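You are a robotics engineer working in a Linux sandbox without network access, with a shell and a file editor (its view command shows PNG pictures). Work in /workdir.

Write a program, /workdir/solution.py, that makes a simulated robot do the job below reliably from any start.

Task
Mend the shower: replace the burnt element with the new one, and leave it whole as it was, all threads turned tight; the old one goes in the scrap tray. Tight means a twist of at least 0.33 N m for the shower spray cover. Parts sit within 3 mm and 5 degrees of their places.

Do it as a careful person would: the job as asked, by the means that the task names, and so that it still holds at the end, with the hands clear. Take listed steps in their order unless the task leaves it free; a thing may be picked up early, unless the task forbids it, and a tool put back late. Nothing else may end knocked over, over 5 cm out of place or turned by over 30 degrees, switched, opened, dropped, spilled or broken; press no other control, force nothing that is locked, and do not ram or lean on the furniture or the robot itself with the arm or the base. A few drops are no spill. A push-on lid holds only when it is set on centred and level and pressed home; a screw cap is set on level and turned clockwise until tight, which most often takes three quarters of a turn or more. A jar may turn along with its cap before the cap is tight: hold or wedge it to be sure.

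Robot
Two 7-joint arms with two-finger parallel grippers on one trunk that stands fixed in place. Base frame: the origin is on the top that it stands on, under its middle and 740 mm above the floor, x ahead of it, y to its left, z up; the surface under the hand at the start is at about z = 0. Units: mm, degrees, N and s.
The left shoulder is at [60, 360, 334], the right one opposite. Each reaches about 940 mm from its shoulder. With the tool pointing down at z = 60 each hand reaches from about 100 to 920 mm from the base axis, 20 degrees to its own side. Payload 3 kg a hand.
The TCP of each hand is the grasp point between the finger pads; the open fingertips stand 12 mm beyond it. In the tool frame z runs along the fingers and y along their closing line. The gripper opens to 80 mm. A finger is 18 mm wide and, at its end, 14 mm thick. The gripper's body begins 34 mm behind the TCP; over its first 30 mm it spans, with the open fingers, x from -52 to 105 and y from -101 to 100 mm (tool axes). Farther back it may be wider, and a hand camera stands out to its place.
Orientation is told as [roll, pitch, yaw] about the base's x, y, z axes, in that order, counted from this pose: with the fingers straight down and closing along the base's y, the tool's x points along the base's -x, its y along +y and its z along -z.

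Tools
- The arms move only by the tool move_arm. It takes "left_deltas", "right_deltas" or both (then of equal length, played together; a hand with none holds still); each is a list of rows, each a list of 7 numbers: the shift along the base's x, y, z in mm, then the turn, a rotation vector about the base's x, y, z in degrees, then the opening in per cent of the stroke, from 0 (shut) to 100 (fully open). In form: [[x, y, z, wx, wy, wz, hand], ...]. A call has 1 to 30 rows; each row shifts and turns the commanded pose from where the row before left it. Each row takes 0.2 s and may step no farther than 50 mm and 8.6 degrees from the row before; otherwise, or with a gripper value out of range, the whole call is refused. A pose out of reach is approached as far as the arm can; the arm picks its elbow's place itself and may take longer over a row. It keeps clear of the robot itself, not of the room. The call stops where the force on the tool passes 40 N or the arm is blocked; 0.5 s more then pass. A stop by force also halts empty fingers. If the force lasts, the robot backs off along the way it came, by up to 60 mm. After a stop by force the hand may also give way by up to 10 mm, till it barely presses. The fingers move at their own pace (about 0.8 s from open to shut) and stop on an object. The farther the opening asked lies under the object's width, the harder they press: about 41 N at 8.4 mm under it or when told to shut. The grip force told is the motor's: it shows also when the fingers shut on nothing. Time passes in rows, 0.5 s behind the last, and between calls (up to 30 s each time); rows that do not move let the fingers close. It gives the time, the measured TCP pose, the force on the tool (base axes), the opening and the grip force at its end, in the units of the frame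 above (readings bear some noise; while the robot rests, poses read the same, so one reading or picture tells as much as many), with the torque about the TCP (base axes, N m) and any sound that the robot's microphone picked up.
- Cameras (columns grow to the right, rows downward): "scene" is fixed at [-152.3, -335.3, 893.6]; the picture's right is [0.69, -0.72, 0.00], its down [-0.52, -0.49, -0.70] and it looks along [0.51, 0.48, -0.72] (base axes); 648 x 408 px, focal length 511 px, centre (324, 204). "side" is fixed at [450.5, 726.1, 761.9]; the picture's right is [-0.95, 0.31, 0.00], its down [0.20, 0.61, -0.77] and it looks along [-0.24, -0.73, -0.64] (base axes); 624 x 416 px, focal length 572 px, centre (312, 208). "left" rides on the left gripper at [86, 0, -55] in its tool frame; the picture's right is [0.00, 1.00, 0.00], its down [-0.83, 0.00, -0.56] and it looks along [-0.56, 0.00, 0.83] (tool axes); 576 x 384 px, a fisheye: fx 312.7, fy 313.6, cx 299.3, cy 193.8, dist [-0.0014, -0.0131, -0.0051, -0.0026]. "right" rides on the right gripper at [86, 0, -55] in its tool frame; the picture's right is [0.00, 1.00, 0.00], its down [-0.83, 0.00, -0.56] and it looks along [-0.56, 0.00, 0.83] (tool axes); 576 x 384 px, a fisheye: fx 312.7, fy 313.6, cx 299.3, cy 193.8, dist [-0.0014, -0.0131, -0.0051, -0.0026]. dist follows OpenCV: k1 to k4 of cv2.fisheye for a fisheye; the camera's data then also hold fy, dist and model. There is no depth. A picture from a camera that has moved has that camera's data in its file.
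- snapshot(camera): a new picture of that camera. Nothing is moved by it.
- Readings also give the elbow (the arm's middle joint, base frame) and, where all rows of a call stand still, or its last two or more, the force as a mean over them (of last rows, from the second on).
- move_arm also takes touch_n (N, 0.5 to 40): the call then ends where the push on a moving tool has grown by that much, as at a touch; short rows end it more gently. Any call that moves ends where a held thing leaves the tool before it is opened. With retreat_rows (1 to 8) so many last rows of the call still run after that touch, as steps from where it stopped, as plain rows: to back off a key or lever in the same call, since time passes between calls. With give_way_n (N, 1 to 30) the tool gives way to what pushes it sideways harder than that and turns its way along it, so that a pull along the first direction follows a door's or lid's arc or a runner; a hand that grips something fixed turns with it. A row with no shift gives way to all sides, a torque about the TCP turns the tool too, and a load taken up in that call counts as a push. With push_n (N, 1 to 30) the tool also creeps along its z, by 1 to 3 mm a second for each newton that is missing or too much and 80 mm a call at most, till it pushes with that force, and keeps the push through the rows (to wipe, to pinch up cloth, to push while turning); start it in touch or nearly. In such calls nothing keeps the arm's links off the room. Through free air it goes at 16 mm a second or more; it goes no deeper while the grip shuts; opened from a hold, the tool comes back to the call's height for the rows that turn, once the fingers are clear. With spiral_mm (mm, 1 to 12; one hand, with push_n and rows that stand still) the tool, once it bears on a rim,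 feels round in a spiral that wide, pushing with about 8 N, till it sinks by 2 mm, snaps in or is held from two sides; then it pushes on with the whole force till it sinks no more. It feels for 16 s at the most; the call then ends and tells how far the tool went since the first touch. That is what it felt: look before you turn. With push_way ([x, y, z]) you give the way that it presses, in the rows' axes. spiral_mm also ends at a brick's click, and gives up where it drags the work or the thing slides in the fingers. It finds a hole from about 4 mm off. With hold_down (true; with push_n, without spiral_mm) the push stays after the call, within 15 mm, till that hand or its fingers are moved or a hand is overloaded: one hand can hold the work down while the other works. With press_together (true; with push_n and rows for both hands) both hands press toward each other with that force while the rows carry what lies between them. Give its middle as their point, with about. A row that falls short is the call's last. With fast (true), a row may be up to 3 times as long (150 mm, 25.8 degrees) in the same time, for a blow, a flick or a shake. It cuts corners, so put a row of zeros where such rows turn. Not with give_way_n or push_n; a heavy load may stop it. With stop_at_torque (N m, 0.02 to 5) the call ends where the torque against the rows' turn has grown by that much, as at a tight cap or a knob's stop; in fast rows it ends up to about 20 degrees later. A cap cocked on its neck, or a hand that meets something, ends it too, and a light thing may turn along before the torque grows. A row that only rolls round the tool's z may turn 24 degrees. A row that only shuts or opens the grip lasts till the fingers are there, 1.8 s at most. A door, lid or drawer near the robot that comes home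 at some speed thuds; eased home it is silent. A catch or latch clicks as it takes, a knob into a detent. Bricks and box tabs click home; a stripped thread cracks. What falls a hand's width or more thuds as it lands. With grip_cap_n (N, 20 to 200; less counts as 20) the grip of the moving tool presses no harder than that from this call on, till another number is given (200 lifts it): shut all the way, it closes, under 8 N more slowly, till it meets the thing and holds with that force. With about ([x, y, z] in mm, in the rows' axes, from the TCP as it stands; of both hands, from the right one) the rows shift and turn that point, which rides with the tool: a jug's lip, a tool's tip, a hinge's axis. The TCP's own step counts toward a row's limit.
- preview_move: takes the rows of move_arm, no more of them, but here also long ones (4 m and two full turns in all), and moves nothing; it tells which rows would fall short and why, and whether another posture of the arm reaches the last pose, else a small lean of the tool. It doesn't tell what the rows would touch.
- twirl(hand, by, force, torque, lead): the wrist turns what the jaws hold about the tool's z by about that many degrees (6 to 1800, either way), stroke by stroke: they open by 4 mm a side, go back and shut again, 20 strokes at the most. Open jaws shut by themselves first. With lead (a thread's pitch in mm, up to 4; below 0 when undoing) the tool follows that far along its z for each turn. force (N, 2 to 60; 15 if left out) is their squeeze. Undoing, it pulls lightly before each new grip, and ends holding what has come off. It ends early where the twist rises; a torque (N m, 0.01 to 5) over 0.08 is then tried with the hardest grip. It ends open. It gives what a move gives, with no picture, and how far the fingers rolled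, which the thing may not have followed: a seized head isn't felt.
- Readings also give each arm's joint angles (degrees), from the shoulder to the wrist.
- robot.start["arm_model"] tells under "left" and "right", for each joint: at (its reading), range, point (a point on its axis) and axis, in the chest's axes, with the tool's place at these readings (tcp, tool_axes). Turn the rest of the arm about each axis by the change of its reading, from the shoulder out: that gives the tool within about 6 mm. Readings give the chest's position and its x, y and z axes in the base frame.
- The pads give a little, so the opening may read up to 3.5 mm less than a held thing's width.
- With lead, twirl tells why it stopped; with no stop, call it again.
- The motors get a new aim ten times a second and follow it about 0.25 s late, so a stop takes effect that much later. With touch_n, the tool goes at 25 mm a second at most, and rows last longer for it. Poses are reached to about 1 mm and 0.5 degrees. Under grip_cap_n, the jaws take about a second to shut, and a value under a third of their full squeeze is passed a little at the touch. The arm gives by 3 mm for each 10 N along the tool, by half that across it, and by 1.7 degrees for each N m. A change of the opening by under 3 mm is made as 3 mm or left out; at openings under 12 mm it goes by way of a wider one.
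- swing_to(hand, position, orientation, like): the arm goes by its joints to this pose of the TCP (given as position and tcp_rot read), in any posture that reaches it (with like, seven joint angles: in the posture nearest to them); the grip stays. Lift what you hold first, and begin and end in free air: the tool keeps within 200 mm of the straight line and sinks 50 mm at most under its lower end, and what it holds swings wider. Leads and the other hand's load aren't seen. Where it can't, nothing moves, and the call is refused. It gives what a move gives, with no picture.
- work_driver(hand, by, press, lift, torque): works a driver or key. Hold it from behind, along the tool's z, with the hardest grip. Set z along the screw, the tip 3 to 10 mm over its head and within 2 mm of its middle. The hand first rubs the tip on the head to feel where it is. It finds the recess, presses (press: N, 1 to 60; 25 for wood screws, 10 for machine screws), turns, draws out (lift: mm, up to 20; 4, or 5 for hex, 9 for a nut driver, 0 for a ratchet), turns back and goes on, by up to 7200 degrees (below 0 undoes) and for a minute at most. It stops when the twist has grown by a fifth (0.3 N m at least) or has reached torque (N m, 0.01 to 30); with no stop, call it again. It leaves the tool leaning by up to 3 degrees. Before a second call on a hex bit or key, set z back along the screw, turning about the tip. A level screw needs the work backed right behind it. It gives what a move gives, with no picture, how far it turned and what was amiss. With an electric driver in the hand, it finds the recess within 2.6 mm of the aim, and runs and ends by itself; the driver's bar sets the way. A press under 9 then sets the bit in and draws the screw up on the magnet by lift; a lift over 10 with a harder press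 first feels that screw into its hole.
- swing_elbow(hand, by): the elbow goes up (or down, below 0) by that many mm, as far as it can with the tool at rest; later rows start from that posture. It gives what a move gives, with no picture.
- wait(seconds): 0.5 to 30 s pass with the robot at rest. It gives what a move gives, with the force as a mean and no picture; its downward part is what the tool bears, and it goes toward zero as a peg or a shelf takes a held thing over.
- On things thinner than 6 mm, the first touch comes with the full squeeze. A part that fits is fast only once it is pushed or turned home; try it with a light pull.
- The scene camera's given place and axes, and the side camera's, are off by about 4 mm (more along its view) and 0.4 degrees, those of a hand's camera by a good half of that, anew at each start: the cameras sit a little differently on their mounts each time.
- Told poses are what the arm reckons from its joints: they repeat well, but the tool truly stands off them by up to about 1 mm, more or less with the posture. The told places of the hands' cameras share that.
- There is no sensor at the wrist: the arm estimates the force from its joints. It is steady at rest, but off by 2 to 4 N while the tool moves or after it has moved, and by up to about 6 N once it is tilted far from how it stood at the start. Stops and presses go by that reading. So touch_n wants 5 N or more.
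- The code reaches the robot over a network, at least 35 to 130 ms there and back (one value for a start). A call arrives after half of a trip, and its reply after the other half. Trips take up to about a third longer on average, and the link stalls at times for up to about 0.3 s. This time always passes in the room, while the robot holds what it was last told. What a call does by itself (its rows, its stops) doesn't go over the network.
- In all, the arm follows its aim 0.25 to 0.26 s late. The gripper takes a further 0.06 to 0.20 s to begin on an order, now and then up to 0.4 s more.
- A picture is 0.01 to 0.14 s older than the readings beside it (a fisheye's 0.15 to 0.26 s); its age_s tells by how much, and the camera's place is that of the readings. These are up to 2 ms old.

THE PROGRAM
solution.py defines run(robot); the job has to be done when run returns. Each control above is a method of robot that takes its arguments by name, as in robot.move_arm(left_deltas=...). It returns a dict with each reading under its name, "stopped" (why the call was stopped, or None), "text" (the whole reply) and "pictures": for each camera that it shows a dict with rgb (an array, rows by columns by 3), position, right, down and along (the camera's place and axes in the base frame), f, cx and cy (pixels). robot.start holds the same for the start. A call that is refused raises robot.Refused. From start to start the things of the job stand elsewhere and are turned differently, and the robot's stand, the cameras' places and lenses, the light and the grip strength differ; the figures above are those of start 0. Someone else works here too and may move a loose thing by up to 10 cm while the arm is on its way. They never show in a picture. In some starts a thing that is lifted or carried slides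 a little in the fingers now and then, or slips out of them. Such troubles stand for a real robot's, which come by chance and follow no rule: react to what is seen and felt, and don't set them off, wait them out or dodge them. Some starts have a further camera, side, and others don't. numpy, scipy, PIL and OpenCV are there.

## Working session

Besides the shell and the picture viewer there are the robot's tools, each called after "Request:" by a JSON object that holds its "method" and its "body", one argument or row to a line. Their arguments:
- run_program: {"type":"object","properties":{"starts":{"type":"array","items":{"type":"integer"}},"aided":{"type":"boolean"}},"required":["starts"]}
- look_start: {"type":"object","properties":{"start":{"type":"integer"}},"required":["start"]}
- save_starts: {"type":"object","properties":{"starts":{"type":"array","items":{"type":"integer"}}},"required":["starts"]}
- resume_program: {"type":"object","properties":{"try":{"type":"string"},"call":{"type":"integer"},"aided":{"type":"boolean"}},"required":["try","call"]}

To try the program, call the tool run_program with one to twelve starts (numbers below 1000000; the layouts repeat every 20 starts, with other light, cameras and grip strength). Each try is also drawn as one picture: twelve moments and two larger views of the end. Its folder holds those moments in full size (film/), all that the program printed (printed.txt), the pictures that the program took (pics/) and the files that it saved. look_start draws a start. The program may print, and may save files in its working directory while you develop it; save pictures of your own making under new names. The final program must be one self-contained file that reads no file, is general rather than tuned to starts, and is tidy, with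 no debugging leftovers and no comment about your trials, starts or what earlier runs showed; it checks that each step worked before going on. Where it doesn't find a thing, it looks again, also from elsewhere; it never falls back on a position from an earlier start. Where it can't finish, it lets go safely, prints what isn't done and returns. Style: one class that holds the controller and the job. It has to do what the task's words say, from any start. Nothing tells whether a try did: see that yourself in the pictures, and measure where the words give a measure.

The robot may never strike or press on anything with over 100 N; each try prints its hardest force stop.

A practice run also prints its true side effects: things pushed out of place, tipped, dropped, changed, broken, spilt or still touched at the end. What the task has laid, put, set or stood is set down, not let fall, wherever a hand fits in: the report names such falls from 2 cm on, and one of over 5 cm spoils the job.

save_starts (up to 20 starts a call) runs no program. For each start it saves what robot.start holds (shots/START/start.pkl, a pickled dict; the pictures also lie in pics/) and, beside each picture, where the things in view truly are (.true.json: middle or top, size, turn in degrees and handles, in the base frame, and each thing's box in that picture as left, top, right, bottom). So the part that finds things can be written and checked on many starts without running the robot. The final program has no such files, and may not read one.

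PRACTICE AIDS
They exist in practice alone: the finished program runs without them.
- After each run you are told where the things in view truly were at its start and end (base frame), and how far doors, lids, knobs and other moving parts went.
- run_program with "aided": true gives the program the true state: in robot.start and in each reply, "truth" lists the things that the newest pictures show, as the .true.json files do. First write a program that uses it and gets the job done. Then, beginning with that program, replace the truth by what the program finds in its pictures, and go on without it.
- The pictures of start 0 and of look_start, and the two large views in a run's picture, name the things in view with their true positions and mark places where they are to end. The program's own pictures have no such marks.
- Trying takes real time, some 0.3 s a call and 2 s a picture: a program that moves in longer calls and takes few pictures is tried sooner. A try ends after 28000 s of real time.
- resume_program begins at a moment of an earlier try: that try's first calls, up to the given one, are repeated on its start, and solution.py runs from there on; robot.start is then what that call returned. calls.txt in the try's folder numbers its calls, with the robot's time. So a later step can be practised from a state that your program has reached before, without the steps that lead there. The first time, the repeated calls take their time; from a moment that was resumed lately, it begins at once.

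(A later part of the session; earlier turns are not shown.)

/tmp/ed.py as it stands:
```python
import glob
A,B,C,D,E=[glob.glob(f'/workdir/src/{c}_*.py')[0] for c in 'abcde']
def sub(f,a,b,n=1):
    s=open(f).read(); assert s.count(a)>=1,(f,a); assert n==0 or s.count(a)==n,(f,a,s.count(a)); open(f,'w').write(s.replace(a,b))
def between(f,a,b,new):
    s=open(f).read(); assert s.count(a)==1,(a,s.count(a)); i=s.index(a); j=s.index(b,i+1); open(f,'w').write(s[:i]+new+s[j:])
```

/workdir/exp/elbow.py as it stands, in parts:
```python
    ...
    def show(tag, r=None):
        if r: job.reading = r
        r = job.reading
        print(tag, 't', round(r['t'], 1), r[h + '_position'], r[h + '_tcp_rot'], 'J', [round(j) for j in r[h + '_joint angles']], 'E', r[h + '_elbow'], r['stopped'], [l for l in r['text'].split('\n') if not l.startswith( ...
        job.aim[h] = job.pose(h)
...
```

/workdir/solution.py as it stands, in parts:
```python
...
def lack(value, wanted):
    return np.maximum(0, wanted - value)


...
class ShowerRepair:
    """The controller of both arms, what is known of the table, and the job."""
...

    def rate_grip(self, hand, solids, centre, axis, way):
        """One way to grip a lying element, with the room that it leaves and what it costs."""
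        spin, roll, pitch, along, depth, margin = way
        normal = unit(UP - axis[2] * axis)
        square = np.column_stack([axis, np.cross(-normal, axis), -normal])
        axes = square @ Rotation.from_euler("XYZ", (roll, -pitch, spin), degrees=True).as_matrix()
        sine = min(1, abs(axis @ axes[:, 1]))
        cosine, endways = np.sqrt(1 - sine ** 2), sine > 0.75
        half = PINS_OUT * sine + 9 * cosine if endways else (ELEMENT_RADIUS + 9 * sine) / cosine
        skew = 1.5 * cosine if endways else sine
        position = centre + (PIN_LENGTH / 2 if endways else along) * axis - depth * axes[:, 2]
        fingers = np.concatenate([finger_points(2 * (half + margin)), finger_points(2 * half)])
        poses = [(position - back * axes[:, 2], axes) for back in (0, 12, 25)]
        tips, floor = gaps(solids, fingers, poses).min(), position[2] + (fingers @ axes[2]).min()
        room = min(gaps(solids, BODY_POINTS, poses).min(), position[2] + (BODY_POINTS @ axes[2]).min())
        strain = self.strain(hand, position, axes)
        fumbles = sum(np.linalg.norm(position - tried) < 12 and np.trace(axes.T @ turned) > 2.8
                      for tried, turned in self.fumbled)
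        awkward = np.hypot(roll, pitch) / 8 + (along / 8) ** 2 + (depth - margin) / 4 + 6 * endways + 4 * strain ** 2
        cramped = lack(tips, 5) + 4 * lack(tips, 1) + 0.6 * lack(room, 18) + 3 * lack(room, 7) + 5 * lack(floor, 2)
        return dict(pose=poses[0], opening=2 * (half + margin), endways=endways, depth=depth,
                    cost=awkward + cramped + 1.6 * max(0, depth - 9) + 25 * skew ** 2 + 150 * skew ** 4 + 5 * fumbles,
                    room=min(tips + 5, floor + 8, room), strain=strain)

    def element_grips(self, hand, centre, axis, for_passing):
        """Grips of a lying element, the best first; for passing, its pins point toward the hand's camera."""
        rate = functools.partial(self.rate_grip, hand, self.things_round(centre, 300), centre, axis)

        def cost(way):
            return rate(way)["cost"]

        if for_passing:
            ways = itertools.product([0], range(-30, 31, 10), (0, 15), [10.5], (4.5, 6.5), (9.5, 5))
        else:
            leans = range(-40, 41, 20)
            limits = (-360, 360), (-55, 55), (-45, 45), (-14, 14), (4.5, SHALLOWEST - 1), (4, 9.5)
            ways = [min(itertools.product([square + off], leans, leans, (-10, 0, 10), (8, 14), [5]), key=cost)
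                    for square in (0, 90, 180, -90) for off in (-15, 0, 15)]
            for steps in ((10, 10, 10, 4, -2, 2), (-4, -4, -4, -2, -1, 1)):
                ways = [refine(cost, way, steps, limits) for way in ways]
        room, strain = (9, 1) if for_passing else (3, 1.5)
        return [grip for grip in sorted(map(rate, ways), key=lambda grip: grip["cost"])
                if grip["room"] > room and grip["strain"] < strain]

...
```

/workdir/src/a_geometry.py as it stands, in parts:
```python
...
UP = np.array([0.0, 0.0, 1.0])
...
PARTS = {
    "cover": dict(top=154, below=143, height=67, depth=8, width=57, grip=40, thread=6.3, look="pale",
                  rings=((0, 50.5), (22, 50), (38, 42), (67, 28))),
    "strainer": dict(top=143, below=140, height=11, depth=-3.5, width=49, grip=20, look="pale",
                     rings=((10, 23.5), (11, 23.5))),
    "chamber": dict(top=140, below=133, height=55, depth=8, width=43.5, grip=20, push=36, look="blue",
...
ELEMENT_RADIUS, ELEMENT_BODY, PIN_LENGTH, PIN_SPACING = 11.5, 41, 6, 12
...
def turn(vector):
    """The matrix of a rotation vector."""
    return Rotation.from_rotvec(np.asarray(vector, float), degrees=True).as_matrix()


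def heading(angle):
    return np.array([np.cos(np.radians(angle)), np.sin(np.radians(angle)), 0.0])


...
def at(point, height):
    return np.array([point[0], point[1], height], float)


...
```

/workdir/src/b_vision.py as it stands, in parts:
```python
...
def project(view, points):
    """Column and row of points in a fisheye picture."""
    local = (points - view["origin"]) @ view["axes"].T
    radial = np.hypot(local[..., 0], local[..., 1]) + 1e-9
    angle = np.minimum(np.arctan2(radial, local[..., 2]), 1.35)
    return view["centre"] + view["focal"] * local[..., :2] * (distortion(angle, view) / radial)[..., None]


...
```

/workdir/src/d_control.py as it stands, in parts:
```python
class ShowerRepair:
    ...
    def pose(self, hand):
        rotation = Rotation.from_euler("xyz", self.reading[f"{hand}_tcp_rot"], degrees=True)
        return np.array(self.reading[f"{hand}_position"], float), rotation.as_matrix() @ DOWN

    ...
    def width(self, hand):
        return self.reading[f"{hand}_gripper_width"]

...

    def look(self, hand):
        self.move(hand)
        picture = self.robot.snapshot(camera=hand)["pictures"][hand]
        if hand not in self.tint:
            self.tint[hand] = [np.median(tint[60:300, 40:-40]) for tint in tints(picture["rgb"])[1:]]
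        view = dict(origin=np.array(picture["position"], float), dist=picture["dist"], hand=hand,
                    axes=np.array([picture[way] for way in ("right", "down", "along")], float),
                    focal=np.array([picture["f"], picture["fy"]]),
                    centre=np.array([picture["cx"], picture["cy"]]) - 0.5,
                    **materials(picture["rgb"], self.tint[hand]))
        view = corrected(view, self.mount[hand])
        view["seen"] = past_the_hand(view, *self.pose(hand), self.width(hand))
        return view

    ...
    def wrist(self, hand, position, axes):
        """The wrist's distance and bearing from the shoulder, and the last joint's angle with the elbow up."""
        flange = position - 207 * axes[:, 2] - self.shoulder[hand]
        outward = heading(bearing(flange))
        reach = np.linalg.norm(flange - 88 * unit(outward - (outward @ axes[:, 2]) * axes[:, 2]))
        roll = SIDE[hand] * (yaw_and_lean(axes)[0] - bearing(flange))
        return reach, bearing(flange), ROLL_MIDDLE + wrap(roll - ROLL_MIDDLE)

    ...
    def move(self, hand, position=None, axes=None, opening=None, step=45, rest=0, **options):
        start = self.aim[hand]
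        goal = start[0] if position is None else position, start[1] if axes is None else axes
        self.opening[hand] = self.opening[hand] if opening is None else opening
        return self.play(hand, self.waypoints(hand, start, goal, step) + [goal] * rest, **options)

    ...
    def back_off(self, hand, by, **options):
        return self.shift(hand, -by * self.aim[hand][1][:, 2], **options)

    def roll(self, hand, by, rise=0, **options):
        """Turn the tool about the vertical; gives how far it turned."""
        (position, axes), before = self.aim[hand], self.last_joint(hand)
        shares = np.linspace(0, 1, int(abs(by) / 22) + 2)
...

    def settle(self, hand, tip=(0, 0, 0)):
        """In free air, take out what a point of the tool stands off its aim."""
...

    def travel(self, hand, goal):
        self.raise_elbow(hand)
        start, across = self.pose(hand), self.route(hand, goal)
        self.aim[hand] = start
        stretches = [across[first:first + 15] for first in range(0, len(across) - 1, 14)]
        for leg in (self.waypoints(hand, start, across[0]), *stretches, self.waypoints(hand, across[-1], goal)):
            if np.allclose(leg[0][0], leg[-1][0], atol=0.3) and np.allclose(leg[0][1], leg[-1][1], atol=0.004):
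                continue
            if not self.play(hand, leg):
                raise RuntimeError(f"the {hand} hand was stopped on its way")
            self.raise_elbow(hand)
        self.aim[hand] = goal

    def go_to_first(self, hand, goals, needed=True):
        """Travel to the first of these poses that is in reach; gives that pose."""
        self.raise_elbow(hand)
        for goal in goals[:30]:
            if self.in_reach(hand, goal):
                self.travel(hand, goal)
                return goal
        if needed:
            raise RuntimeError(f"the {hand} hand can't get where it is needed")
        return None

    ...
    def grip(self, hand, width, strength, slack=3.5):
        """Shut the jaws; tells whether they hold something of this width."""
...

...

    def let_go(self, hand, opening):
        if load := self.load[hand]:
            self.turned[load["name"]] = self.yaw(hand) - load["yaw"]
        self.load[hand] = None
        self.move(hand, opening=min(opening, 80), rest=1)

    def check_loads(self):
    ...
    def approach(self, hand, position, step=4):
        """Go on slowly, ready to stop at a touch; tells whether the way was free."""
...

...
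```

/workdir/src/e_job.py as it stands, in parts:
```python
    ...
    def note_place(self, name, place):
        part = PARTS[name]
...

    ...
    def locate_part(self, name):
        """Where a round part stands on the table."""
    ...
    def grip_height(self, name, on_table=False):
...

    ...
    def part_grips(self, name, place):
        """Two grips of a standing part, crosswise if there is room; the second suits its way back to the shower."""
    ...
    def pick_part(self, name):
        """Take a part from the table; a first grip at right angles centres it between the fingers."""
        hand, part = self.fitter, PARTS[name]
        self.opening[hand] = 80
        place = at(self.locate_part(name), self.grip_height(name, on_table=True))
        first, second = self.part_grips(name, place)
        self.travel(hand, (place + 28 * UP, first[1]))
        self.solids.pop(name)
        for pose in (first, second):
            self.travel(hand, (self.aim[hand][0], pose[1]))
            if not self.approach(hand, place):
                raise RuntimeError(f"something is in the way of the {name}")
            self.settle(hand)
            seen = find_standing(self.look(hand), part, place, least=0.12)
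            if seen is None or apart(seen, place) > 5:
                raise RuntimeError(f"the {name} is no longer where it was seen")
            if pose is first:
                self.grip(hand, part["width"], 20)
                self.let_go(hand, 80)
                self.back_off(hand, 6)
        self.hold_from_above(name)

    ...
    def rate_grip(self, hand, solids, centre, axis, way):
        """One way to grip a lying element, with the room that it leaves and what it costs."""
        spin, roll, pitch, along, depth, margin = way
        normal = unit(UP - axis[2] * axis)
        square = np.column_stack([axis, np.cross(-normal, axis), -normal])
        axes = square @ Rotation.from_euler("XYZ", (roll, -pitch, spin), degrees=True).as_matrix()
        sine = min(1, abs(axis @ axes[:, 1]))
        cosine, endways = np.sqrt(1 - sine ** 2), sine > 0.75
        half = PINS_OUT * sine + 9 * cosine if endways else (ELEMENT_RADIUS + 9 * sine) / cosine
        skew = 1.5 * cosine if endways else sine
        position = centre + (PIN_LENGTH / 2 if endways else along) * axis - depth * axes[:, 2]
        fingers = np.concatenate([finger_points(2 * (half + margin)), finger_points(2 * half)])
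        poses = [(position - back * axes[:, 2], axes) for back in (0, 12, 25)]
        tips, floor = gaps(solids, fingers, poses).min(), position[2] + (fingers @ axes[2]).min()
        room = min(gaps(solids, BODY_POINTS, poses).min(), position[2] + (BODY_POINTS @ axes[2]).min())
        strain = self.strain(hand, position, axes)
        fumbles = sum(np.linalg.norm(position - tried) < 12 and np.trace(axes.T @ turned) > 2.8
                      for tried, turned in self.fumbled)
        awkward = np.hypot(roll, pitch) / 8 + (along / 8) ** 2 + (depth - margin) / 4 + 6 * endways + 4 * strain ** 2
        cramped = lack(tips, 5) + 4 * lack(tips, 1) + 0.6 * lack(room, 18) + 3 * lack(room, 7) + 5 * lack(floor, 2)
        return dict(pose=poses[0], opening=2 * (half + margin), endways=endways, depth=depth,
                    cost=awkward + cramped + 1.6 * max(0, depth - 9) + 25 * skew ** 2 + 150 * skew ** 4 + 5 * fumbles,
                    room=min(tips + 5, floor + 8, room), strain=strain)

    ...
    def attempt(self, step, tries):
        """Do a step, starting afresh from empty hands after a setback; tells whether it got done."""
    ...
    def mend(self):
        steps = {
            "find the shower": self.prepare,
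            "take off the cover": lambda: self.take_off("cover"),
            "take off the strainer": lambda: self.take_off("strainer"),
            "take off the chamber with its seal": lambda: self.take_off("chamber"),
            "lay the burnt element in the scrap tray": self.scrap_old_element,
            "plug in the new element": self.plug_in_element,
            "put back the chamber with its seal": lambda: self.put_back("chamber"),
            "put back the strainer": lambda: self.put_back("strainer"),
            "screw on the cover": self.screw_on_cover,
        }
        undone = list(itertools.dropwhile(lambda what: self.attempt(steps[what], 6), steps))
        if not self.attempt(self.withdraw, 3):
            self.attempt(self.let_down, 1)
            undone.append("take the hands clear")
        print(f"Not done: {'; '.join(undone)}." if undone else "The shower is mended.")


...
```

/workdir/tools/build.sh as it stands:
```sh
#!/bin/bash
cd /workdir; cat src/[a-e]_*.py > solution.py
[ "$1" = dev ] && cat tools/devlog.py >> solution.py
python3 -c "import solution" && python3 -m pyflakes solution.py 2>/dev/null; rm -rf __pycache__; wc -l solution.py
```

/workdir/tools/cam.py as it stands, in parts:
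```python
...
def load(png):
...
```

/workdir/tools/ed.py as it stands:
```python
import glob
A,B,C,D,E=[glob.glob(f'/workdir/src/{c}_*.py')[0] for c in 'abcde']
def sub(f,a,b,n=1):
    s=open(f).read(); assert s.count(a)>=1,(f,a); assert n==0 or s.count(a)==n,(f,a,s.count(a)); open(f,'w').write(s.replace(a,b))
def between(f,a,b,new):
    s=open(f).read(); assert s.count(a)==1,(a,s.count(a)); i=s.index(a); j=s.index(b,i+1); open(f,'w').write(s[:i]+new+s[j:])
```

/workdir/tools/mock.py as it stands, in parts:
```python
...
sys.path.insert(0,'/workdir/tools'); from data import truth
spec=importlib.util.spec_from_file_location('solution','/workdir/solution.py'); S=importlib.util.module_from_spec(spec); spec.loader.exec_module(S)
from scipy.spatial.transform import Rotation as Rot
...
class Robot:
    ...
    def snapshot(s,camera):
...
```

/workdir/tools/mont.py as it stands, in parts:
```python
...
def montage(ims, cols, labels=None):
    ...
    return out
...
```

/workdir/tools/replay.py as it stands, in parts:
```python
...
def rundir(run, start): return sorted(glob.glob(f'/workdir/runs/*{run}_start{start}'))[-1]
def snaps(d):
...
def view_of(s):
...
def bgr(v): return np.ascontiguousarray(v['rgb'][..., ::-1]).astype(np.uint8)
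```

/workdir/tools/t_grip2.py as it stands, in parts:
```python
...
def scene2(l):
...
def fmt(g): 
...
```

```bash
cd /workdir; sed -n '472,484p;662,680p;716,722p' runs/038_start132/log.txt | sed 's/^ *//; s/move_ //' | cut -c1-260
```

```text
pick_element(left, new element, [58.6 -149.6 11.5], [-0.55 0.83 0.00], False)
element_grips (left, [58.6 -149.6 11.5], [-0.55 0.83 0.00], False) n12 {pose:([60.0 -151.8 16.1], R(119;1,0)),opening:43.48,endways:False,depth:4.62,cost:-0.48,room:11.73,strain:0.27}
#223 preview "left hand would fall short: row 6, 7, 8, 9, 10, 11, 12, 13, 14, 15, 16, 17, 18, 19, 20 (row 6: the arm would meet the robot's body; short by 4.0 mm and 6.0 degrees; another posture of the arm reaches "
#224 preview "left hand would fall short: row 6, 7, 8, 9, 10, 11, 12, 13, 14, 15, 16, 17, 18, 19, 20 (row 6: the arm would meet the robot's body; short by 4.0 mm and 6.0 degrees; another posture of the arm reaches "
#225 preview 'left hand would fall short: row 6, 7, 8, 9, 10, 11, 12, 13, 14, 15 (row 6: the arm would meet the other arm; short by 10.0 mm and 9.0 degrees; no clear posture reaches the last pose from here; it does'
#226 preview 'left hand would fall short: row 6, 7, 8, 9, 10, 11, 12, 13, 14, 15 (row 6: the arm would meet the other arm; short by 10.0 mm and 9.0 degrees; no clear posture reaches the last pose from here; it does'
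#227 preview "left hand would fall short: row 6, 7, 8, 9, 10, 11, 12, 13, 14, 15, 16, 17, 18, 19, 20 (row 6: the arm would meet the robot's body; short by 3.0 mm and 5.0 degrees; no clear posture reaches the last p"
#228 preview 'left hand would fall short: row 13, 17 (row 13: the arm would meet the other arm; short by 1.0 mm and 9.0 degrees; no clear posture reaches the last pose from here; it does with the tool turned by [-1'
#229 preview 'left hand would fall short: row 8 (row 8: the arm would meet the other arm; short by 31.0 mm and 0.0 degrees; no clear posture reaches the last pose from here; it does with the tool turned by [0.0, -1'
#230 preview 'left hand would fall short: row 4, 8 (row 4: the arm would meet the other arm; short by 7.0 mm and 3.0 degrees; no clear posture reaches the last pose from here; it does with the tool turned by [0.0, '
#231 preview 'left hand would fall short: row 4, 8 (row 4: the arm would meet the other arm; short by 9.0 mm and 5.0 degrees; no clear posture reaches the last pose from here; it does with the tool turned by [-1.0,'
#233 swing l n0 by=400 t367 [48.5,-163.0,115.8] [-0.3,-2.8,-126.9] F[0.1,0.6,-0.4] w0.0 g35.4 J[48,22,41,133,-25,30,-19] {'left hand out of reach,approached as far as the arm can': 'row 1'}
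#234 l n14  t370 [55.9,-153.0,71.3] [0.4,3.0,-20.1] F[0.7,0.0,-0.8] w67.8 g0.1 J[60,25,28,133,-20,28,83] 
element_grips (left, [27.2 -81.9 11.6], [-0.53 0.85 0.01], False) n10 {pose:([33.0 -92.3 20.2], R(132;16,5)),opening:45.36,endways:False,depth:9.00,cost:9.26,room:9.51,strain:0.03}
#307 preview "left hand would fall short: row 4, 5, 6, 7, 8, 9, 10, 11, 12 (row 4: the arm would meet the robot's body; short by 31.0 mm and 6.0 degrees; no clear posture reaches the last pose from here; it does wi"
#308 preview 'left hand would fall short: row 8, 12 (row 8: the arm would meet the other arm; short by 3.0 mm and 3.0 degrees; no clear posture reaches the last pose from here; it does with the tool turned by [0.0,'
#309 preview "left hand would fall short: row 5, 6, 7, 8, 9, 10, 11, 12, 13, 14, 15 (row 5: the arm would meet the robot's body; short by 20.0 mm and 5.0 degrees; no clear posture reaches the last pose from here; i"
#310 preview "left hand would fall short: row 8, 9, 10, 11, 12, 13, 14, 15, 16, 17, 18, 19, 20, 21, 22, 23, 24, 25, 26 (row 8: the arm would meet the robot's body; short by 6.0 mm and 4.0 degrees; another posture o"
#311 preview 'left hand would fall short: row 17, 18, 19, 20, 21, 22, 23, 24, 25, 26 (row 17: the arm would meet the other arm; short by 12.0 mm and 8.0 degrees; no clear posture reaches the last pose from here; it'
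#312 preview "left hand would fall short: row 4, 5, 6, 7, 8, 9, 10, 11, 12, 13, 14, 15, 16, 17, 18, 19 (row 4: the arm would meet the robot's body; short by 9.0 mm and 3.0 degrees; another posture of the arm reache"
#313 preview "left hand would fall short: row 4, 5, 6, 7, 8, 9, 10, 11, 12, 13, 14, 15, 16, 17, 18, 19 (row 4: the arm would meet the robot's body; short by 9.0 mm and 3.0 degrees; another posture of the arm reache"
#314 preview "left hand would fall short: row 4, 5, 6, 7, 8, 9, 10, 11, 12, 13, 14, 15, 16, 17, 18, 19 (row 4: the arm would meet the robot's body; short by 9.0 mm and 3.0 degrees; another posture of the arm reache"
#315 preview "left hand would fall short: row 7, 8, 9, 10, 11, 12, 13, 14, 15, 16, 17, 18, 19, 20, 21, 22, 23, 24, 25 (row 7: the arm would meet the robot's body; short by 14.0 mm and 7.0 degrees; another posture o"
#316 preview "left hand would fall short: row 7, 8, 9, 10, 11, 12, 13, 14, 15, 16, 17, 18, 19, 20, 21, 22, 23, 24, 25 (row 7: the arm would meet the robot's body; short by 14.0 mm and 7.0 degrees; another posture o"
pick_element -> False
locate_element(right, new element)
views_of(right, [27.2 -81.9 11.5], 200)
#318 l n14  t514 [452.6,154.3,332.3] [-1.7,0.0,-99.3] F[2.0,-0.7,0.0] w22.0 g0.0 J[31,-17,-3,137,0,62,-71] 
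#319 l n14  t517 [429.7,589.9,395.8] [0.1,-0.2,-10.3] F[1.0,-1.5,0.0] w22.0 g0.1 J[-5,-24,-23,132,-10,70,-34] 
#321 r n14  t521 [375.4,-187.0,292.1] [-0.5,11.3,9.7] F[1.0,-0.9,2.3] w65.0 g0.1 J[12,-25,15,148,9,68,10] 
#322 r n13  t524 [85.3,-71.7,196.9] [-0.2,21.7,10.0] F[-0.9,0.6,0.8] w65.0 g0.0 J[40,-33,38,166,44,63,33] 
#323 swing r n0 by=400 t525 [85.6,-71.8,196.8] [-0.2,21.8,10.0] F[-2.0,-1.2,1.9] w65.0 g0.1 J[58,-29,19,167,35,57,40] {'right hand out of reach,approached as far as the arm can': 'row 1'}
element_grips (right, [27.0 -83.5 11.5], [-0.54 0.84 -0.00], False) n3 {pose:([17.9 -89.5 20.5], R(-130;39,-34)),opening:58.20,endways:True,depth:14.50,cost:50.12,room:5.99,strain:1.17}
#331 preview 'right hand would fall short: row 5, 6, 7, 8, 9, 10, 11, 12, 13, 14, 15, 16, 17, 18, 19, 20 (row 5: joint 2, 4 at its end (1 is at the shoulder); short by 14.0 mm and 5.0 degrees; another posture of th'
#332 preview 'right hand would fall short: row 5, 6, 7, 8, 9, 10, 11, 12, 13, 14, 15, 16, 17, 18, 19, 20 (row 5: joint 2, 4 at its end (1 is at the shoulder); short by 14.0 mm and 5.0 degrees; another posture of th'
#333 preview 'right hand would fall short: row 5, 6, 7, 8, 9, 10, 11, 12, 13, 14, 15, 16, 17, 18, 19, 20 (row 5: joint 2, 4 at its end (1 is at the shoulder); short by 13.0 mm and 4.0 degrees; another posture of th'
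pick_element -> False
!! RuntimeError: there is no grip for the new element where it lies
!! RuntimeError: there is no grip for the new element where it lies
```

View /workdir/runs/038_start132/film.png

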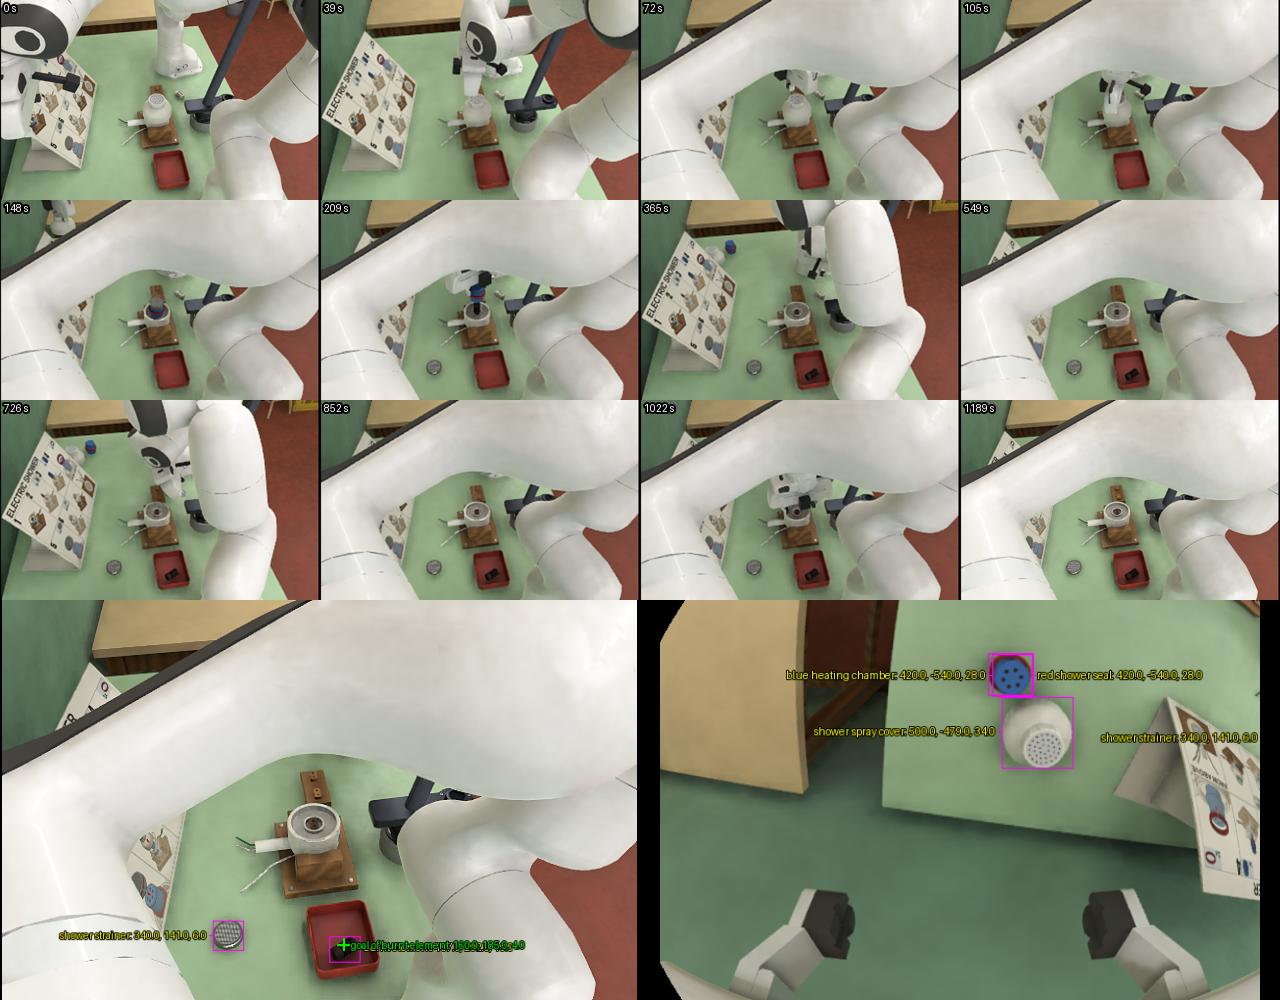

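```bash
cd /workdir; sed -n '500,560p' runs/038_start117/log.txt | grep "snap\|^ *#2[67]" | sed 's/^ *//; s/move_ //' | cut -c1-200; grep -n "snap" runs/038_start117/log.txt | awk -F: '$1>470 && $1<700' | sed 's/ \+/ /g' | tr '\n' ';'
```

```text
#255 snap right
#259 snap right
#261 r n7  t400 [352.2,-137.0,125.6] [0.1,-3.3,92.3] F[1.0,0.4,-0.9] w0.0 g32.2 J[34,-5,4,163,9,20,-63] 
#262 r n1  t401 [352.8,-135.8,125.3] [0.0,-3.0,92.3] F[0.56,0.57,-0.33] w0.0 g32.6 J[34,-5,4,163,8,20,-62] 
#263 snap right
#265 r n14  t422 [371.2,-135.2,75.6] [-18.0,23.2,16.0] F[-2.6,-0.7,-1.1] w35.0 g0.0 J[41,16,-2,139,-9,53,26] 
#266 r n1  t423 [372.3,-136.3,70.7] [-22.4,23.3,9.7] F[-2.0,-0.3,-1.2] w35.0 g0.0 J[42,19,-3,137,-9,56,32] 
#267 r n1  t424 [372.2,-136.2,50.8] [-22.3,23.3,9.9] F[-0.9,-0.5,0.1] w35.0 g0.1 J[42,22,-3,136,-10,53,32] 
#268 r n8 touch_n=9 t426 [363.8,-147.6,26.6] [-22.2,23.3,9.9] F[-1.2,0.1,0.3] w35.0 g0.1 J[42,24,-3,138,-10,49,33] 
#269 r n1  t427 [364.2,-148.5,26.5] [-22.2,23.3,9.9] F[-1.3,0.7,0.5] w35.0 g0.0 J[42,24,-3,138,-10,49,33] 
#270 r n3 grip_cap_n=30 t429 [368.5,-146.9,30.3] [-22.0,22.9,10.2] F[4.7,0.26,4.88] w0.0 g32.6 J[42,24,-3,138,-10,49,32] 
473: #246 snap right;481: #251 snap right;506: #255 snap right;524: #259 snap right;531: #263 snap right;579: #285 snap left;592: #294 snap right;610: #298 snap right;617: #302 snap right;642: #306 snap right;660: #310 snap right;667: #314 snap right;
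```

```bash
cd /workdir; python3 - <<'EOF'
exec(open('/workdir/tools/replay.py').read())
ims=[];labs=[]
st=snaps(rundir('038','117'))
for n,p in ((255,(356,-154,18)),(263,(356,-154,18)),(306,(350,-160,18)),(314,(350,-160,18))):
    v=view_of(st[n]); c=project(v,np.array(p,float)).astype(int); im=bgr(v)
    im=cv2.copyMakeBorder(im,100,100,100,100,0)[c[1]:c[1]+200,c[0]:c[0]+200]
    ims.append(cv2.resize(im,None,fx=2.5,fy=2.5,interpolation=cv2.INTER_CUBIC)); labs.append(str(n))
cv2.imwrite('/workdir/v/show.png', montage(ims,2,labs))
EOF
```

```text
(no output)
```

View /workdir/v/show.png

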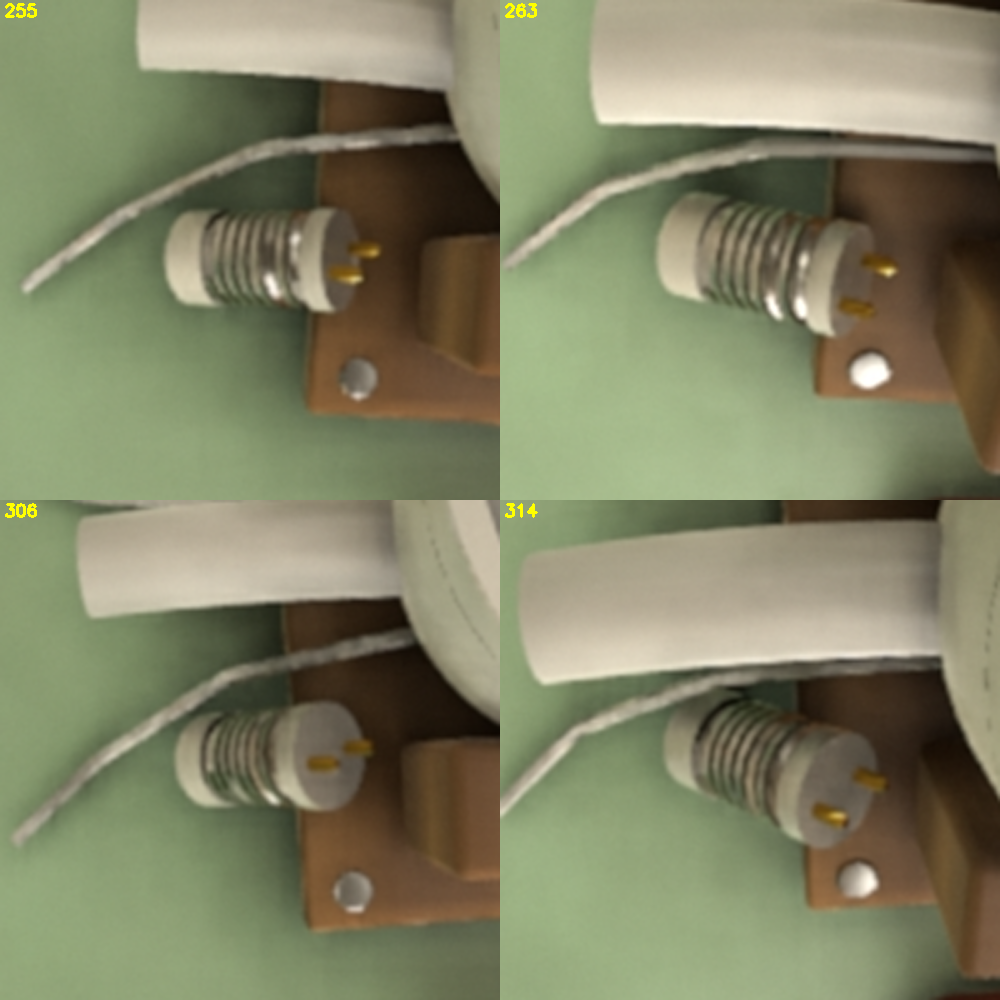

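```bash
cd /workdir; cat > exp/cling2.py <<'EOF'
def where(job, full):
    for t in job.robot.r.snapshot(camera=job.fitter).get('truth') or []:
        if t['name'] == full:
            p, R = job.pose(job.fitter); return (R.T @ (np.array(t['centre']) - p))[:2].round(1).tolist()
def trials(job, name, full, true):
    h, part = job.fitter, PARTS[name]
    for mode in ('plain', 'steps', 'loose', 'plain'):
        out = []
        for i in range(5):
            if mode == 'loose':
                job.move(h, opening=true + 1.5 - 0.5 * i, rest=2)
            else:
                job.grip(h, part['width'], 20)
            w, g = job.width(h), job.reading[h + '_grasp_force']; mid = None
            if mode == 'steps':
                job.move(h, opening=w + 5, rest=2); mid = where(job, full)
            job.let_go(h, 80)
            out.append((w, g, mid, where(job, full)) if mid else (w, g, where(job, full)))
            job.roll(h, 7 if mode != 'steps' else -7)
        print(name, mode, out)
def body(job):
    h = job.fitter
    job.opening[h] = 80
    trials(job, 'chamber', 'blue heating chamber', 44.5)
    job.back_off(h, 30); job.note_place('chamber', job.pose(h)[0])
    place = at(job.locate_part('strainer'), job.grip_height('strainer', on_table=True))
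    first, second = job.part_grips('strainer', place)
    job.travel(h, (place + 28 * UP, second[1])); job.approach(h, place); job.settle(h)
    trials(job, 'strainer', 'shower strainer', 49.5)
EOF
python3 tools/resume.py 038 106 286 exp/cling2.py; python3 - <<'EOF'
import json,glob
for f in glob.glob('/workdir/runs/037_start88/pics/*.true.json')[:0]: print(f)
import pickle
st=pickle.load(open('/workdir/runs/037_start88/states.pkl','rb'))
seen=set()
for n,s in sorted(st.items()):
    for t in s['truth'] or []:
        if t['name'] not in seen: seen.add(t['name']); print({k:v for k,v in t.items() if k!='box'})
EOF
```

```text
1642 solution.py
right 0.30000000000001137 ['left', 'right', 'trunk', 'body', 'stack', 'leaflet', 'plate', 'cheeks', 'pipe', 'wires', 'left wire', 'right wires', 'tray', 'rest', 'studs', 'cover', 'strainer', 'burnt element']
{'name': 'red shower seal', 'centre': [560.0, -381.0, 28.0], 'size': [55.0, 55.0, 8.0], 'yaw': -152.0, 'tilt': 0, 'foot_top_z': [24.0, 32.0]}
{'name': 'shower strainer', 'centre': [481.0, -318.0, 6.0], 'size': [50.0, 50.0, 11.0], 'yaw': -144.0, 'tilt': 0, 'foot_top_z': [0.0, 11.0]}
{'name': 'new element', 'centre': [275.0, 0.0, 110.0], 'size': [23.0, 23.0, 47.0], 'yaw': -90.0, 'tilt': 0, 'foot_top_z': [86.0, 133.0]}
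{'name': 'blue heating chamber', 'centre': [560.0, -381.0, 28.0], 'size': [54.0, 54.0, 55.0], 'yaw': -152.0, 'tilt': 0, 'foot_top_z': [0.0, 55.0]}
{'name': 'shower spray cover', 'centre': [501.0, -479.0, 34.0], 'size': [101.0, 101.0, 67.0], 'yaw': 110.0, 'tilt': 0, 'foot_top_z': [0.0, 67.0]}
{'name': 'burnt element', 'centre': [267.0, 187.0, 16.0], 'size': [23.0, 23.0, 47.0], 'yaw': -70.0, 'tilt': 90, 'foot_top_z': [3.0, 28.0]}
{'name': 'scrap', 'top': [260.0, 185.0, 4.0], 'size': [114.0, 94.0], 'yaw': -90.0}
{'name': 'scrap tray', 'centre': [260.0, 185.0, 15.0], 'size': [120.0, 100.0, 30.0], 'yaw': -90.0, 'tilt': 0, 'foot_top_z': [0.0, 30.0]}
{'name': 'electric shower leaflet', 'centre': [652.0, -29.0, 133.0], 'size': [420.0, 193.0, 265.0], 'yaw': -94.0, 'tilt': 0, 'foot_top_z': [0.0, 265.0]}
```

Request:
{"method": "resume_program", "body": {
  "try": "038_start106",
  "call": 286,
  "aided": true
}}

```text
start 106: the program ran to its end; ended at 620 s after 190 calls; force stops 0; side effects: none; picture: runs/039_start106/film.png
truly, at the start (base frame, mm): new element middle [227.0, -141.0, 19.0], turned -117.0 degrees; shower spray cover middle [275.0, 100.0, 121.0], turned -90.0 degrees; scrap top [260.0, 285.0, 4.0], turned -90.0 degrees; electric shower leaflet middle [631.0, 231.0, 133.0], turned -97.0 degrees; scrap tray middle [260.0, 285.0, 15.0], turned -90.0 degrees
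truly, at the end (base frame, mm): red shower seal middle [456.0, -170.0, 28.0], turned -110.0 degrees; shower strainer middle [539.0, -301.0, 6.0], turned -142.0 degrees; new element middle [275.0, 100.0, 110.0], turned -88.0 degrees; blue heating chamber middle [456.0, -169.0, 28.0], turned -110.0 degrees; shower spray cover middle [502.0, -480.0, 34.0], turned 79.0 degrees; burnt element middle [261.0, 309.0, 16.0], turned 164.0 degrees; scrap top [260.0, 285.0, 4.0], turned -90.0 degrees
chamber plain [(42.9, 19.6, [-0.4, 18.2]), (43.3, 19.7, [-2.8, -16.7]), (43.3, 19.2, [-2.5, -15.8]), (43.5, 19.5, [-0.7, 16.0]), (42.4, 19.4, [-2.0, -17.9])]
chamber steps [(42.4, 19.8, [-2.1, -0.1], [-2.1, -0.1]), (43.1, 19.3, [-2.1, 2.0], [-2.1, 2.0]), (43.7, 19.2, [-1.7, 0.1], [-1.7, 0.1]), (43.5, 19.1, [-1.7, 0.1], [-1.7, 0.1]), (42.6, 18.9, [-0.8, -1.6], [-0.7, -1.7])]
chamber loose [(45.8, 0.2, [-0.9, -1.6]), (45.8, 0.1, [-0.7, -1.7]), (45.8, 0.1, [-0.4, -0.6]), (44.6, 0.0, [-0.2, 0.6]), (44.6, 0.1, [-0.7, 0.3])]
chamber plain [(42.4, 19.5, [-0.9, 0.1]), (43.1, 19.4, [-0.5, 13.4]), (43.7, 19.1, [-3.2, -0.3]), (43.3, 19.7, [-3.2, 0.6]), (42.6, 18.9, [-3.1, -18.1])]
strainer plain [(47.7, 18.7, [0.6, -6.7]), (47.5, 17.5, [1.1, 0.0]), (48.5, 18.0, [1.8, -0.4]), (48.8, 17.1, [1.9, -0.2]), (48.5, 18.6, [1.3, 0.1])]
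strainer steps [(47.7, 18.1, [2.2, -0.1], [2.2, -0.1]), (48.6, 18.3, [1.2, 0.1], [1.3, 0.1]), (49.0, 16.7, [1.5, 0.0], [1.5, 0.0]), (48.6, 18.8, [1.3, -0.2], [1.3, -0.2]), (47.5, 18.9, [1.4, -0.4], [1.4, -0.4])]
strainer loose [(50.5, 0.1, [1.3, -0.6]), (50.5, 0.1, [1.5, -0.3]), (49.6, 0.1, [1.6, -0.1]), (49.6, 0.0, [0.7, 0.4]), (50.5, 0.1, [0.7, 0.7])]
strainer plain [(47.7, 19.9, [1.0, 0.4]), (48.3, 18.5, [0.9, 0.5]), (48.8, 19.0, [0.9, 0.7]), (48.6, 18.5, [1.2, 3.8]), (47.7, 18.8, [1.2, -0.1])]
t 619.5 calls 140
```

```bash
cd /workdir
cat > /tmp/e.py <<'EOF'
exec(open('/workdir/tools/ed.py').read())
sub(D,'''    def let_go(self, hand, opening):
        if load''','''    def let_go(self, hand, opening):
        """Open the jaws, by a little first so that they take nothing along."""
        if load''')
sub(D,'''        self.move(hand, opening=min(opening, 80), rest=1)
''','''        for width in (self.width(hand) + 5, opening):
            self.move(hand, opening=min(width, opening, 80), rest=1)
''')
sub(E,'''                self.grip(hand, part["width"], 20)
                self.let_go(hand, 80)
                self.back_off(hand, 6)
''','''                self.move(hand, opening=part["width"] + 1.2, rest=2, grip_cap_n=20)
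                self.let_go(hand, 80)
                self.back_off(hand, 6)
''')
sub(E,'"""Take a part from the table; a first grip at right angles centres it between the fingers."""','"""Take a part from the table; the jaws first close loosely on it at right angles, to centre it."""')
sub(D,'''    def travel(self, hand, goal):''','''    def unfold(self, hand):
        """Lean the tool so that an arm that is folded shut can rise; tells whether that has opened the elbow."""
        bend, (position, axes) = self.elbow_bend(hand), self.pose(hand)
        if bend > 168:
            lean = 12 * heading(self.wrist(hand, position, axes)[1] + 90)
            self.move(hand, position + 15 * UP, turn(lean) @ axes, step=4, touch_n=9)
        return self.elbow_bend(hand) < bend - 3

    def travel(self, hand, goal):''')
sub(D,'''    def look(self, hand):''','''    def elbow_bend(self, hand):
        return self.reading[f"{hand}_joint angles"][3]

    def look(self, hand):''')
sub(D,'''                return goal
        if needed:''','''                return goal
        if self.unfold(hand):
            return self.go_to_first(hand, goals, needed)
        if needed:''')
sub(E,'''        position = centre + (PIN_LENGTH / 2 if endways else along) * axis - depth * axes[:, 2]
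''','''        offset = PIN_LENGTH / 2 * axis + aside / 3 * square[:, 1] if endways else aside * axis
        position = centre + offset - depth * axes[:, 2]
''')
sub(E,'spin, roll, pitch, along, depth, margin = way','spin, roll, pitch, aside, depth, margin = way')
sub(E,'(along / 8) ** 2','(aside / 8) ** 2')
sub(E,'''        return dict(pose=poses[0], opening=2 * (half + margin), endways=endways, depth=depth,
''','''        deeper = np.clip(depth - 8, 0, 3)  # a shallow grip is tried deeper than is sure to be free
        return dict(pose=(position + deeper * axes[:, 2], axes), depth=depth - deeper,
                    opening=2 * (half + margin), endways=endways,
''')
sub(E,'self.attempt(steps[what], 6)','self.attempt(steps[what], 9)')
EOF
python3 /tmp/e.py; tools/build.sh; cat tools/t_grip2.py; awk 'length>120{print FILENAME":"FNR": "$0}' src/*.py
```

```text
1582 solution.py
exec(open('/workdir/tools/t_grip.py').read())
PINS[17]=(181,29)
def scene2(l):
    j,c,a=scene(l); ax=j.axis
    def piece(o,t,h,top,slope=None): return block(ax+o,t,h,top,slope=slope)
    j.solids.update({"wires": piece((55, -4), 0, (27, 28), 34),"left wire": piece((102, 32), 205, (25, 2.5), 25, 0.52),"right wires": piece((101, -33), 160, (25, 6), 25, 0.52)})
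    return j,c,a
def fmt(g): 
    y,l=yaw_and_lean(g['pose'][1]); return f"cost {g['cost']:.1f} room {g['room']:.1f} w{g['width']:.0f} d{g['depth']:.1f} op{g['opening']:.0f} yaw {y:.0f} lean {l[:2].round()} str {g['strain']:.2f}"
if __name__=='__main__':
  for l in map(int,sys.argv[1:]):
    j,c,a=scene2(l); t0=time.time(); g=j.element_grips(j.helper,c,a,True)
    print(l,j.helper,'pass',fmt(g[0]) if g else None)
    if not g:
        for h in SIDE:
            t0=time.time(); g=j.element_grips(h,c,a,False); print('    ',h,len(g),fmt(g[0]) if g else None,f'{time.time()-t0:.1f}s')
```

```bash
cd /workdir; sed -i "s/w{g\['width'\]:.0f}/{'END' if g['endways'] else 'side'} at {g['pose'][0].round(1)}/" tools/t_grip2.py; timeout 560 python3 tools/t_grip2.py 2 5 7 17 12 14 6 10 13 15 18 2>&1 | cut -c1-170
```

```text
2 left pass None
     left 12 cost 18.1 room 6.0 END at [203.6 -97.7  18.9] d8.0 op57 yaw -126 lean [ 22. -21.] str 0.00 19.2s
     right 12 cost 24.6 room 6.0 END at [203.7 -97.6  19.2] d8.0 op57 yaw 55 lean [ 18. -17.] str 1.38 20.0s
5 right pass None
     left 6 cost 19.7 room 6.0 END at [276.   12.3  18.8] d8.0 op66 yaw -90 lean [-13.   0.] str 0.00 19.4s
     right 6 cost 25.5 room 6.0 END at [276.   12.3  18.8] d8.0 op66 yaw -90 lean [-13.   0.] str 1.21 15.1s
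7 left pass None
     left 6 cost 24.8 room 6.0 END at [245.  113.   18.8] d8.0 op66 yaw -90 lean [-12.   0.] str 1.14 17.2s
     right 6 cost 24.2 room 6.0 END at [245.  113.1  18.8] d8.0 op66 yaw -90 lean [-12.   0.] str 1.08 21.5s
17 right pass None
     left 6 cost 17.0 room 7.1 side at [ 362.  -147.8   24. ] d9.4 op38 yaw -165 lean [-26.  19.] str 0.00 17.9s
     right 6 cost 16.4 room 6.1 side at [ 361.1 -148.5   23.1] d8.0 op33 yaw 15 lean [-26.  23.] str 0.00 18.7s
12 left pass None
     left 12 cost 0.1 room 12.1 side at [  58.7 -151.2   16.5] d4.5 op44 yaw 118 lean [ 1. -0.] str 0.28 12.5s
     right 1 cost 23.9 room 7.0 END at [  57.8 -143.4   18.6] d8.0 op68 yaw 27 lean [-12.  32.] str 1.08 14.6s
14 right pass None
     left 6 cost 9.5 room 7.6 side at [125.9 -46.6  19.8] d8.0 op31 yaw 137 lean [  9. -11.] str 0.03 14.9s
     right 6 cost 13.4 room 7.0 side at [125.5 -46.2  19.8] d8.0 op31 yaw 136 lean [  7. -12.] str 0.98 14.1s
6 left pass cost 4.0 room 9.2 side at [ 221.7 -135.    27.1] d4.5 op42 yaw -64 lean [30. -6.] str 0.00
10 left pass None
     left 12 cost 6.7 room 6.0 side at [ 242.9 -141.3   19.8] d8.0 op38 yaw -55 lean [-1. 13.] str 0.00 13.1s
     right 12 cost 8.3 room 6.4 side at [ 243.3 -141.4   19.8] d8.0 op38 yaw 121 lean [-7. 12.] str 0.56 13.5s
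13 left pass None
     left 12 cost 2.5 room 10.0 side at [354.6 -36.   16.4] d4.5 op47 yaw -174 lean [ 0. 12.] str 0.00 14.8s
     right 12 cost 2.5 room 10.0 side at [354.6 -36.   16.4] d4.5 op47 yaw 6 lean [ 0. 12.] str 0.00 12.1s
15 right pass None
     left 12 cost 3.4 room 10.0 side at [164.7 -86.1  19.1] d8.0 op43 yaw -129 lean [ 19. -21.] str 0.00 16.6s
     right 12 cost 6.0 room 10.0 side at [162.1 -88.7  18. ] d6.0 op44 yaw 41 lean [-3. -6.] str 1.03 18.7s
18 left pass None
     left 10 cost 15.5 room 10.0 END at [263.8 -59.6  18. ] d8.0 op68 yaw -86 lean [29.  2.] str 0.00 19.2s
     right 10 cost 14.1 room 10.0 END at [264.1 -58.7  18.5] d8.0 op68 yaw 96 lean [21.  4.] str 0.50 20.2s
```

```bash
cd /workdir; cat > /tmp/t.py <<'EOF'
import sys
src=open('/workdir/tools/t_grip2.py').read().split("if __name__")[0]
exec(src)
import inspect,textwrap
code=open('/workdir/solution.py').read()
i=code.index('    def rate_grip'); j_=code.index('    def element_grips')
base=textwrap.dedent(code[i:j_]).replace('strain=strain)','strain=strain, tips=tips, body=room, way=np.round(way,1))')
variants={'now':base,'b':base.replace('4 * lack(tips, 1) + 0.6 * lack(room, 18) + 3 * lack(room, 7)','3 * lack(tips, 3) + 0.4 * lack(room, 16) + 3 * lack(room, 7)').replace('(aside / 8) ** 2','(aside / (14 if endways else 8)) ** 2')}
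l=int(sys.argv[1])
for k,v in variants.items():
    ns={}; exec(v,globals(),ns); ShowerRepair.rate_grip=ns['rate_grip']
    j,c,a=scene2(l); g=j.element_grips(j.helper,c,a,False)[0]
    print(l,k,fmt(g),f"tips {g['tips']:.1f} body {g['body']:.1f}",g['way'])
EOF
nproc; for l in 2 5 7 17 14 10; do timeout 500 python3 /tmp/t.py $l & done 2>&1 | sort | cut -c1-200; wait
```

```text
2
10 b cost 7.2 room 8.0 side at [ 243.7 -142.1   19.7] d8.0 op37 yaw -58 lean [-3. 14.] str 0.00 tips 3.0 body 28.4 [-1.7 14.  -4.7 -5.3 10.2  6.6]
10 now cost 6.7 room 6.0 side at [ 242.9 -141.3   19.8] d8.0 op38 yaw -55 lean [-1. 13.] str 0.00 tips 1.0 body 31.7 [-4.3 11.6 -5.5 -4.1  9.1  6.7]
14 b cost 10.5 room 7.0 side at [125.1 -45.8  19.8] d8.0 op32 yaw 137 lean [  8. -11.] str 0.97 tips 8.2 body 7.0 [ 0.  13.3 -3.2 -1.8  9.1  4.7]
14 now cost 13.4 room 7.0 side at [125.5 -46.2  19.8] d8.0 op31 yaw 136 lean [  7. -12.] str 0.98 tips 8.1 body 7.0 [ 0.2 13.4 -3.3 -1.2  9.   4. ]
17 b cost 15.8 room 8.0 side at [ 362.7 -147.9   23.3] d9.2 op34 yaw -164 lean [-26.  19.] str 0.36 tips 3.0 body 14.0 [173.5  25.2   7.1 -11.2  12.2   4.6]
17 now cost 16.4 room 6.1 side at [ 361.1 -148.5   23.1] d8.0 op33 yaw 15 lean [-26.  23.] str 0.00 tips 1.1 body 12.3 [-7.  24.5  3.4 -9.2 10.6  4. ]
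2 b cost 16.8 room 7.0 side at [ 210.8 -106.9   20.3] d9.0 op42 yaw -57 lean [22.  0.] str 0.00 tips 5.0 body 7.0 [195.   16.4  15.5  12.2  12.    7. ]
2 now cost 18.1 room 6.0 END at [203.6 -97.7  18.9] d8.0 op57 yaw -126 lean [ 22. -21.] str 0.00 tips 1.0 body 18.0 [-98.2  30.4   0.1  -9.7   9.1   4. ]
5 b cost 21.6 room 7.0 END at [276.   10.9  18.8] d8.0 op66 yaw -90 lean [-11.   0.] str 1.21 tips 3.0 body 7.0 [ 90.   11.1  -0.  -13.9  10.    9.5]
5 now cost 25.5 room 6.0 END at [276.   12.3  18.8] d8.0 op66 yaw -90 lean [-13.   0.] str 1.21 tips 1.0 body 7.0 [ 90.   12.5  -0.  -10.3   9.    9.5]
7 b cost 20.7 room 7.0 END at [245.  110.9  18.9] d8.0 op66 yaw -90 lean [-11.   0.] str 1.11 tips 3.0 body 7.0 [-90.  -11.1   0.   13.9  10.    9.5]
7 now cost 24.8 room 6.0 END at [245.  113.   18.8] d8.0 op66 yaw -90 lean [-12.   0.] str 1.14 tips 1.0 body 7.0 [-90.  -12.    0.    8.1   9.3   9.5]
```

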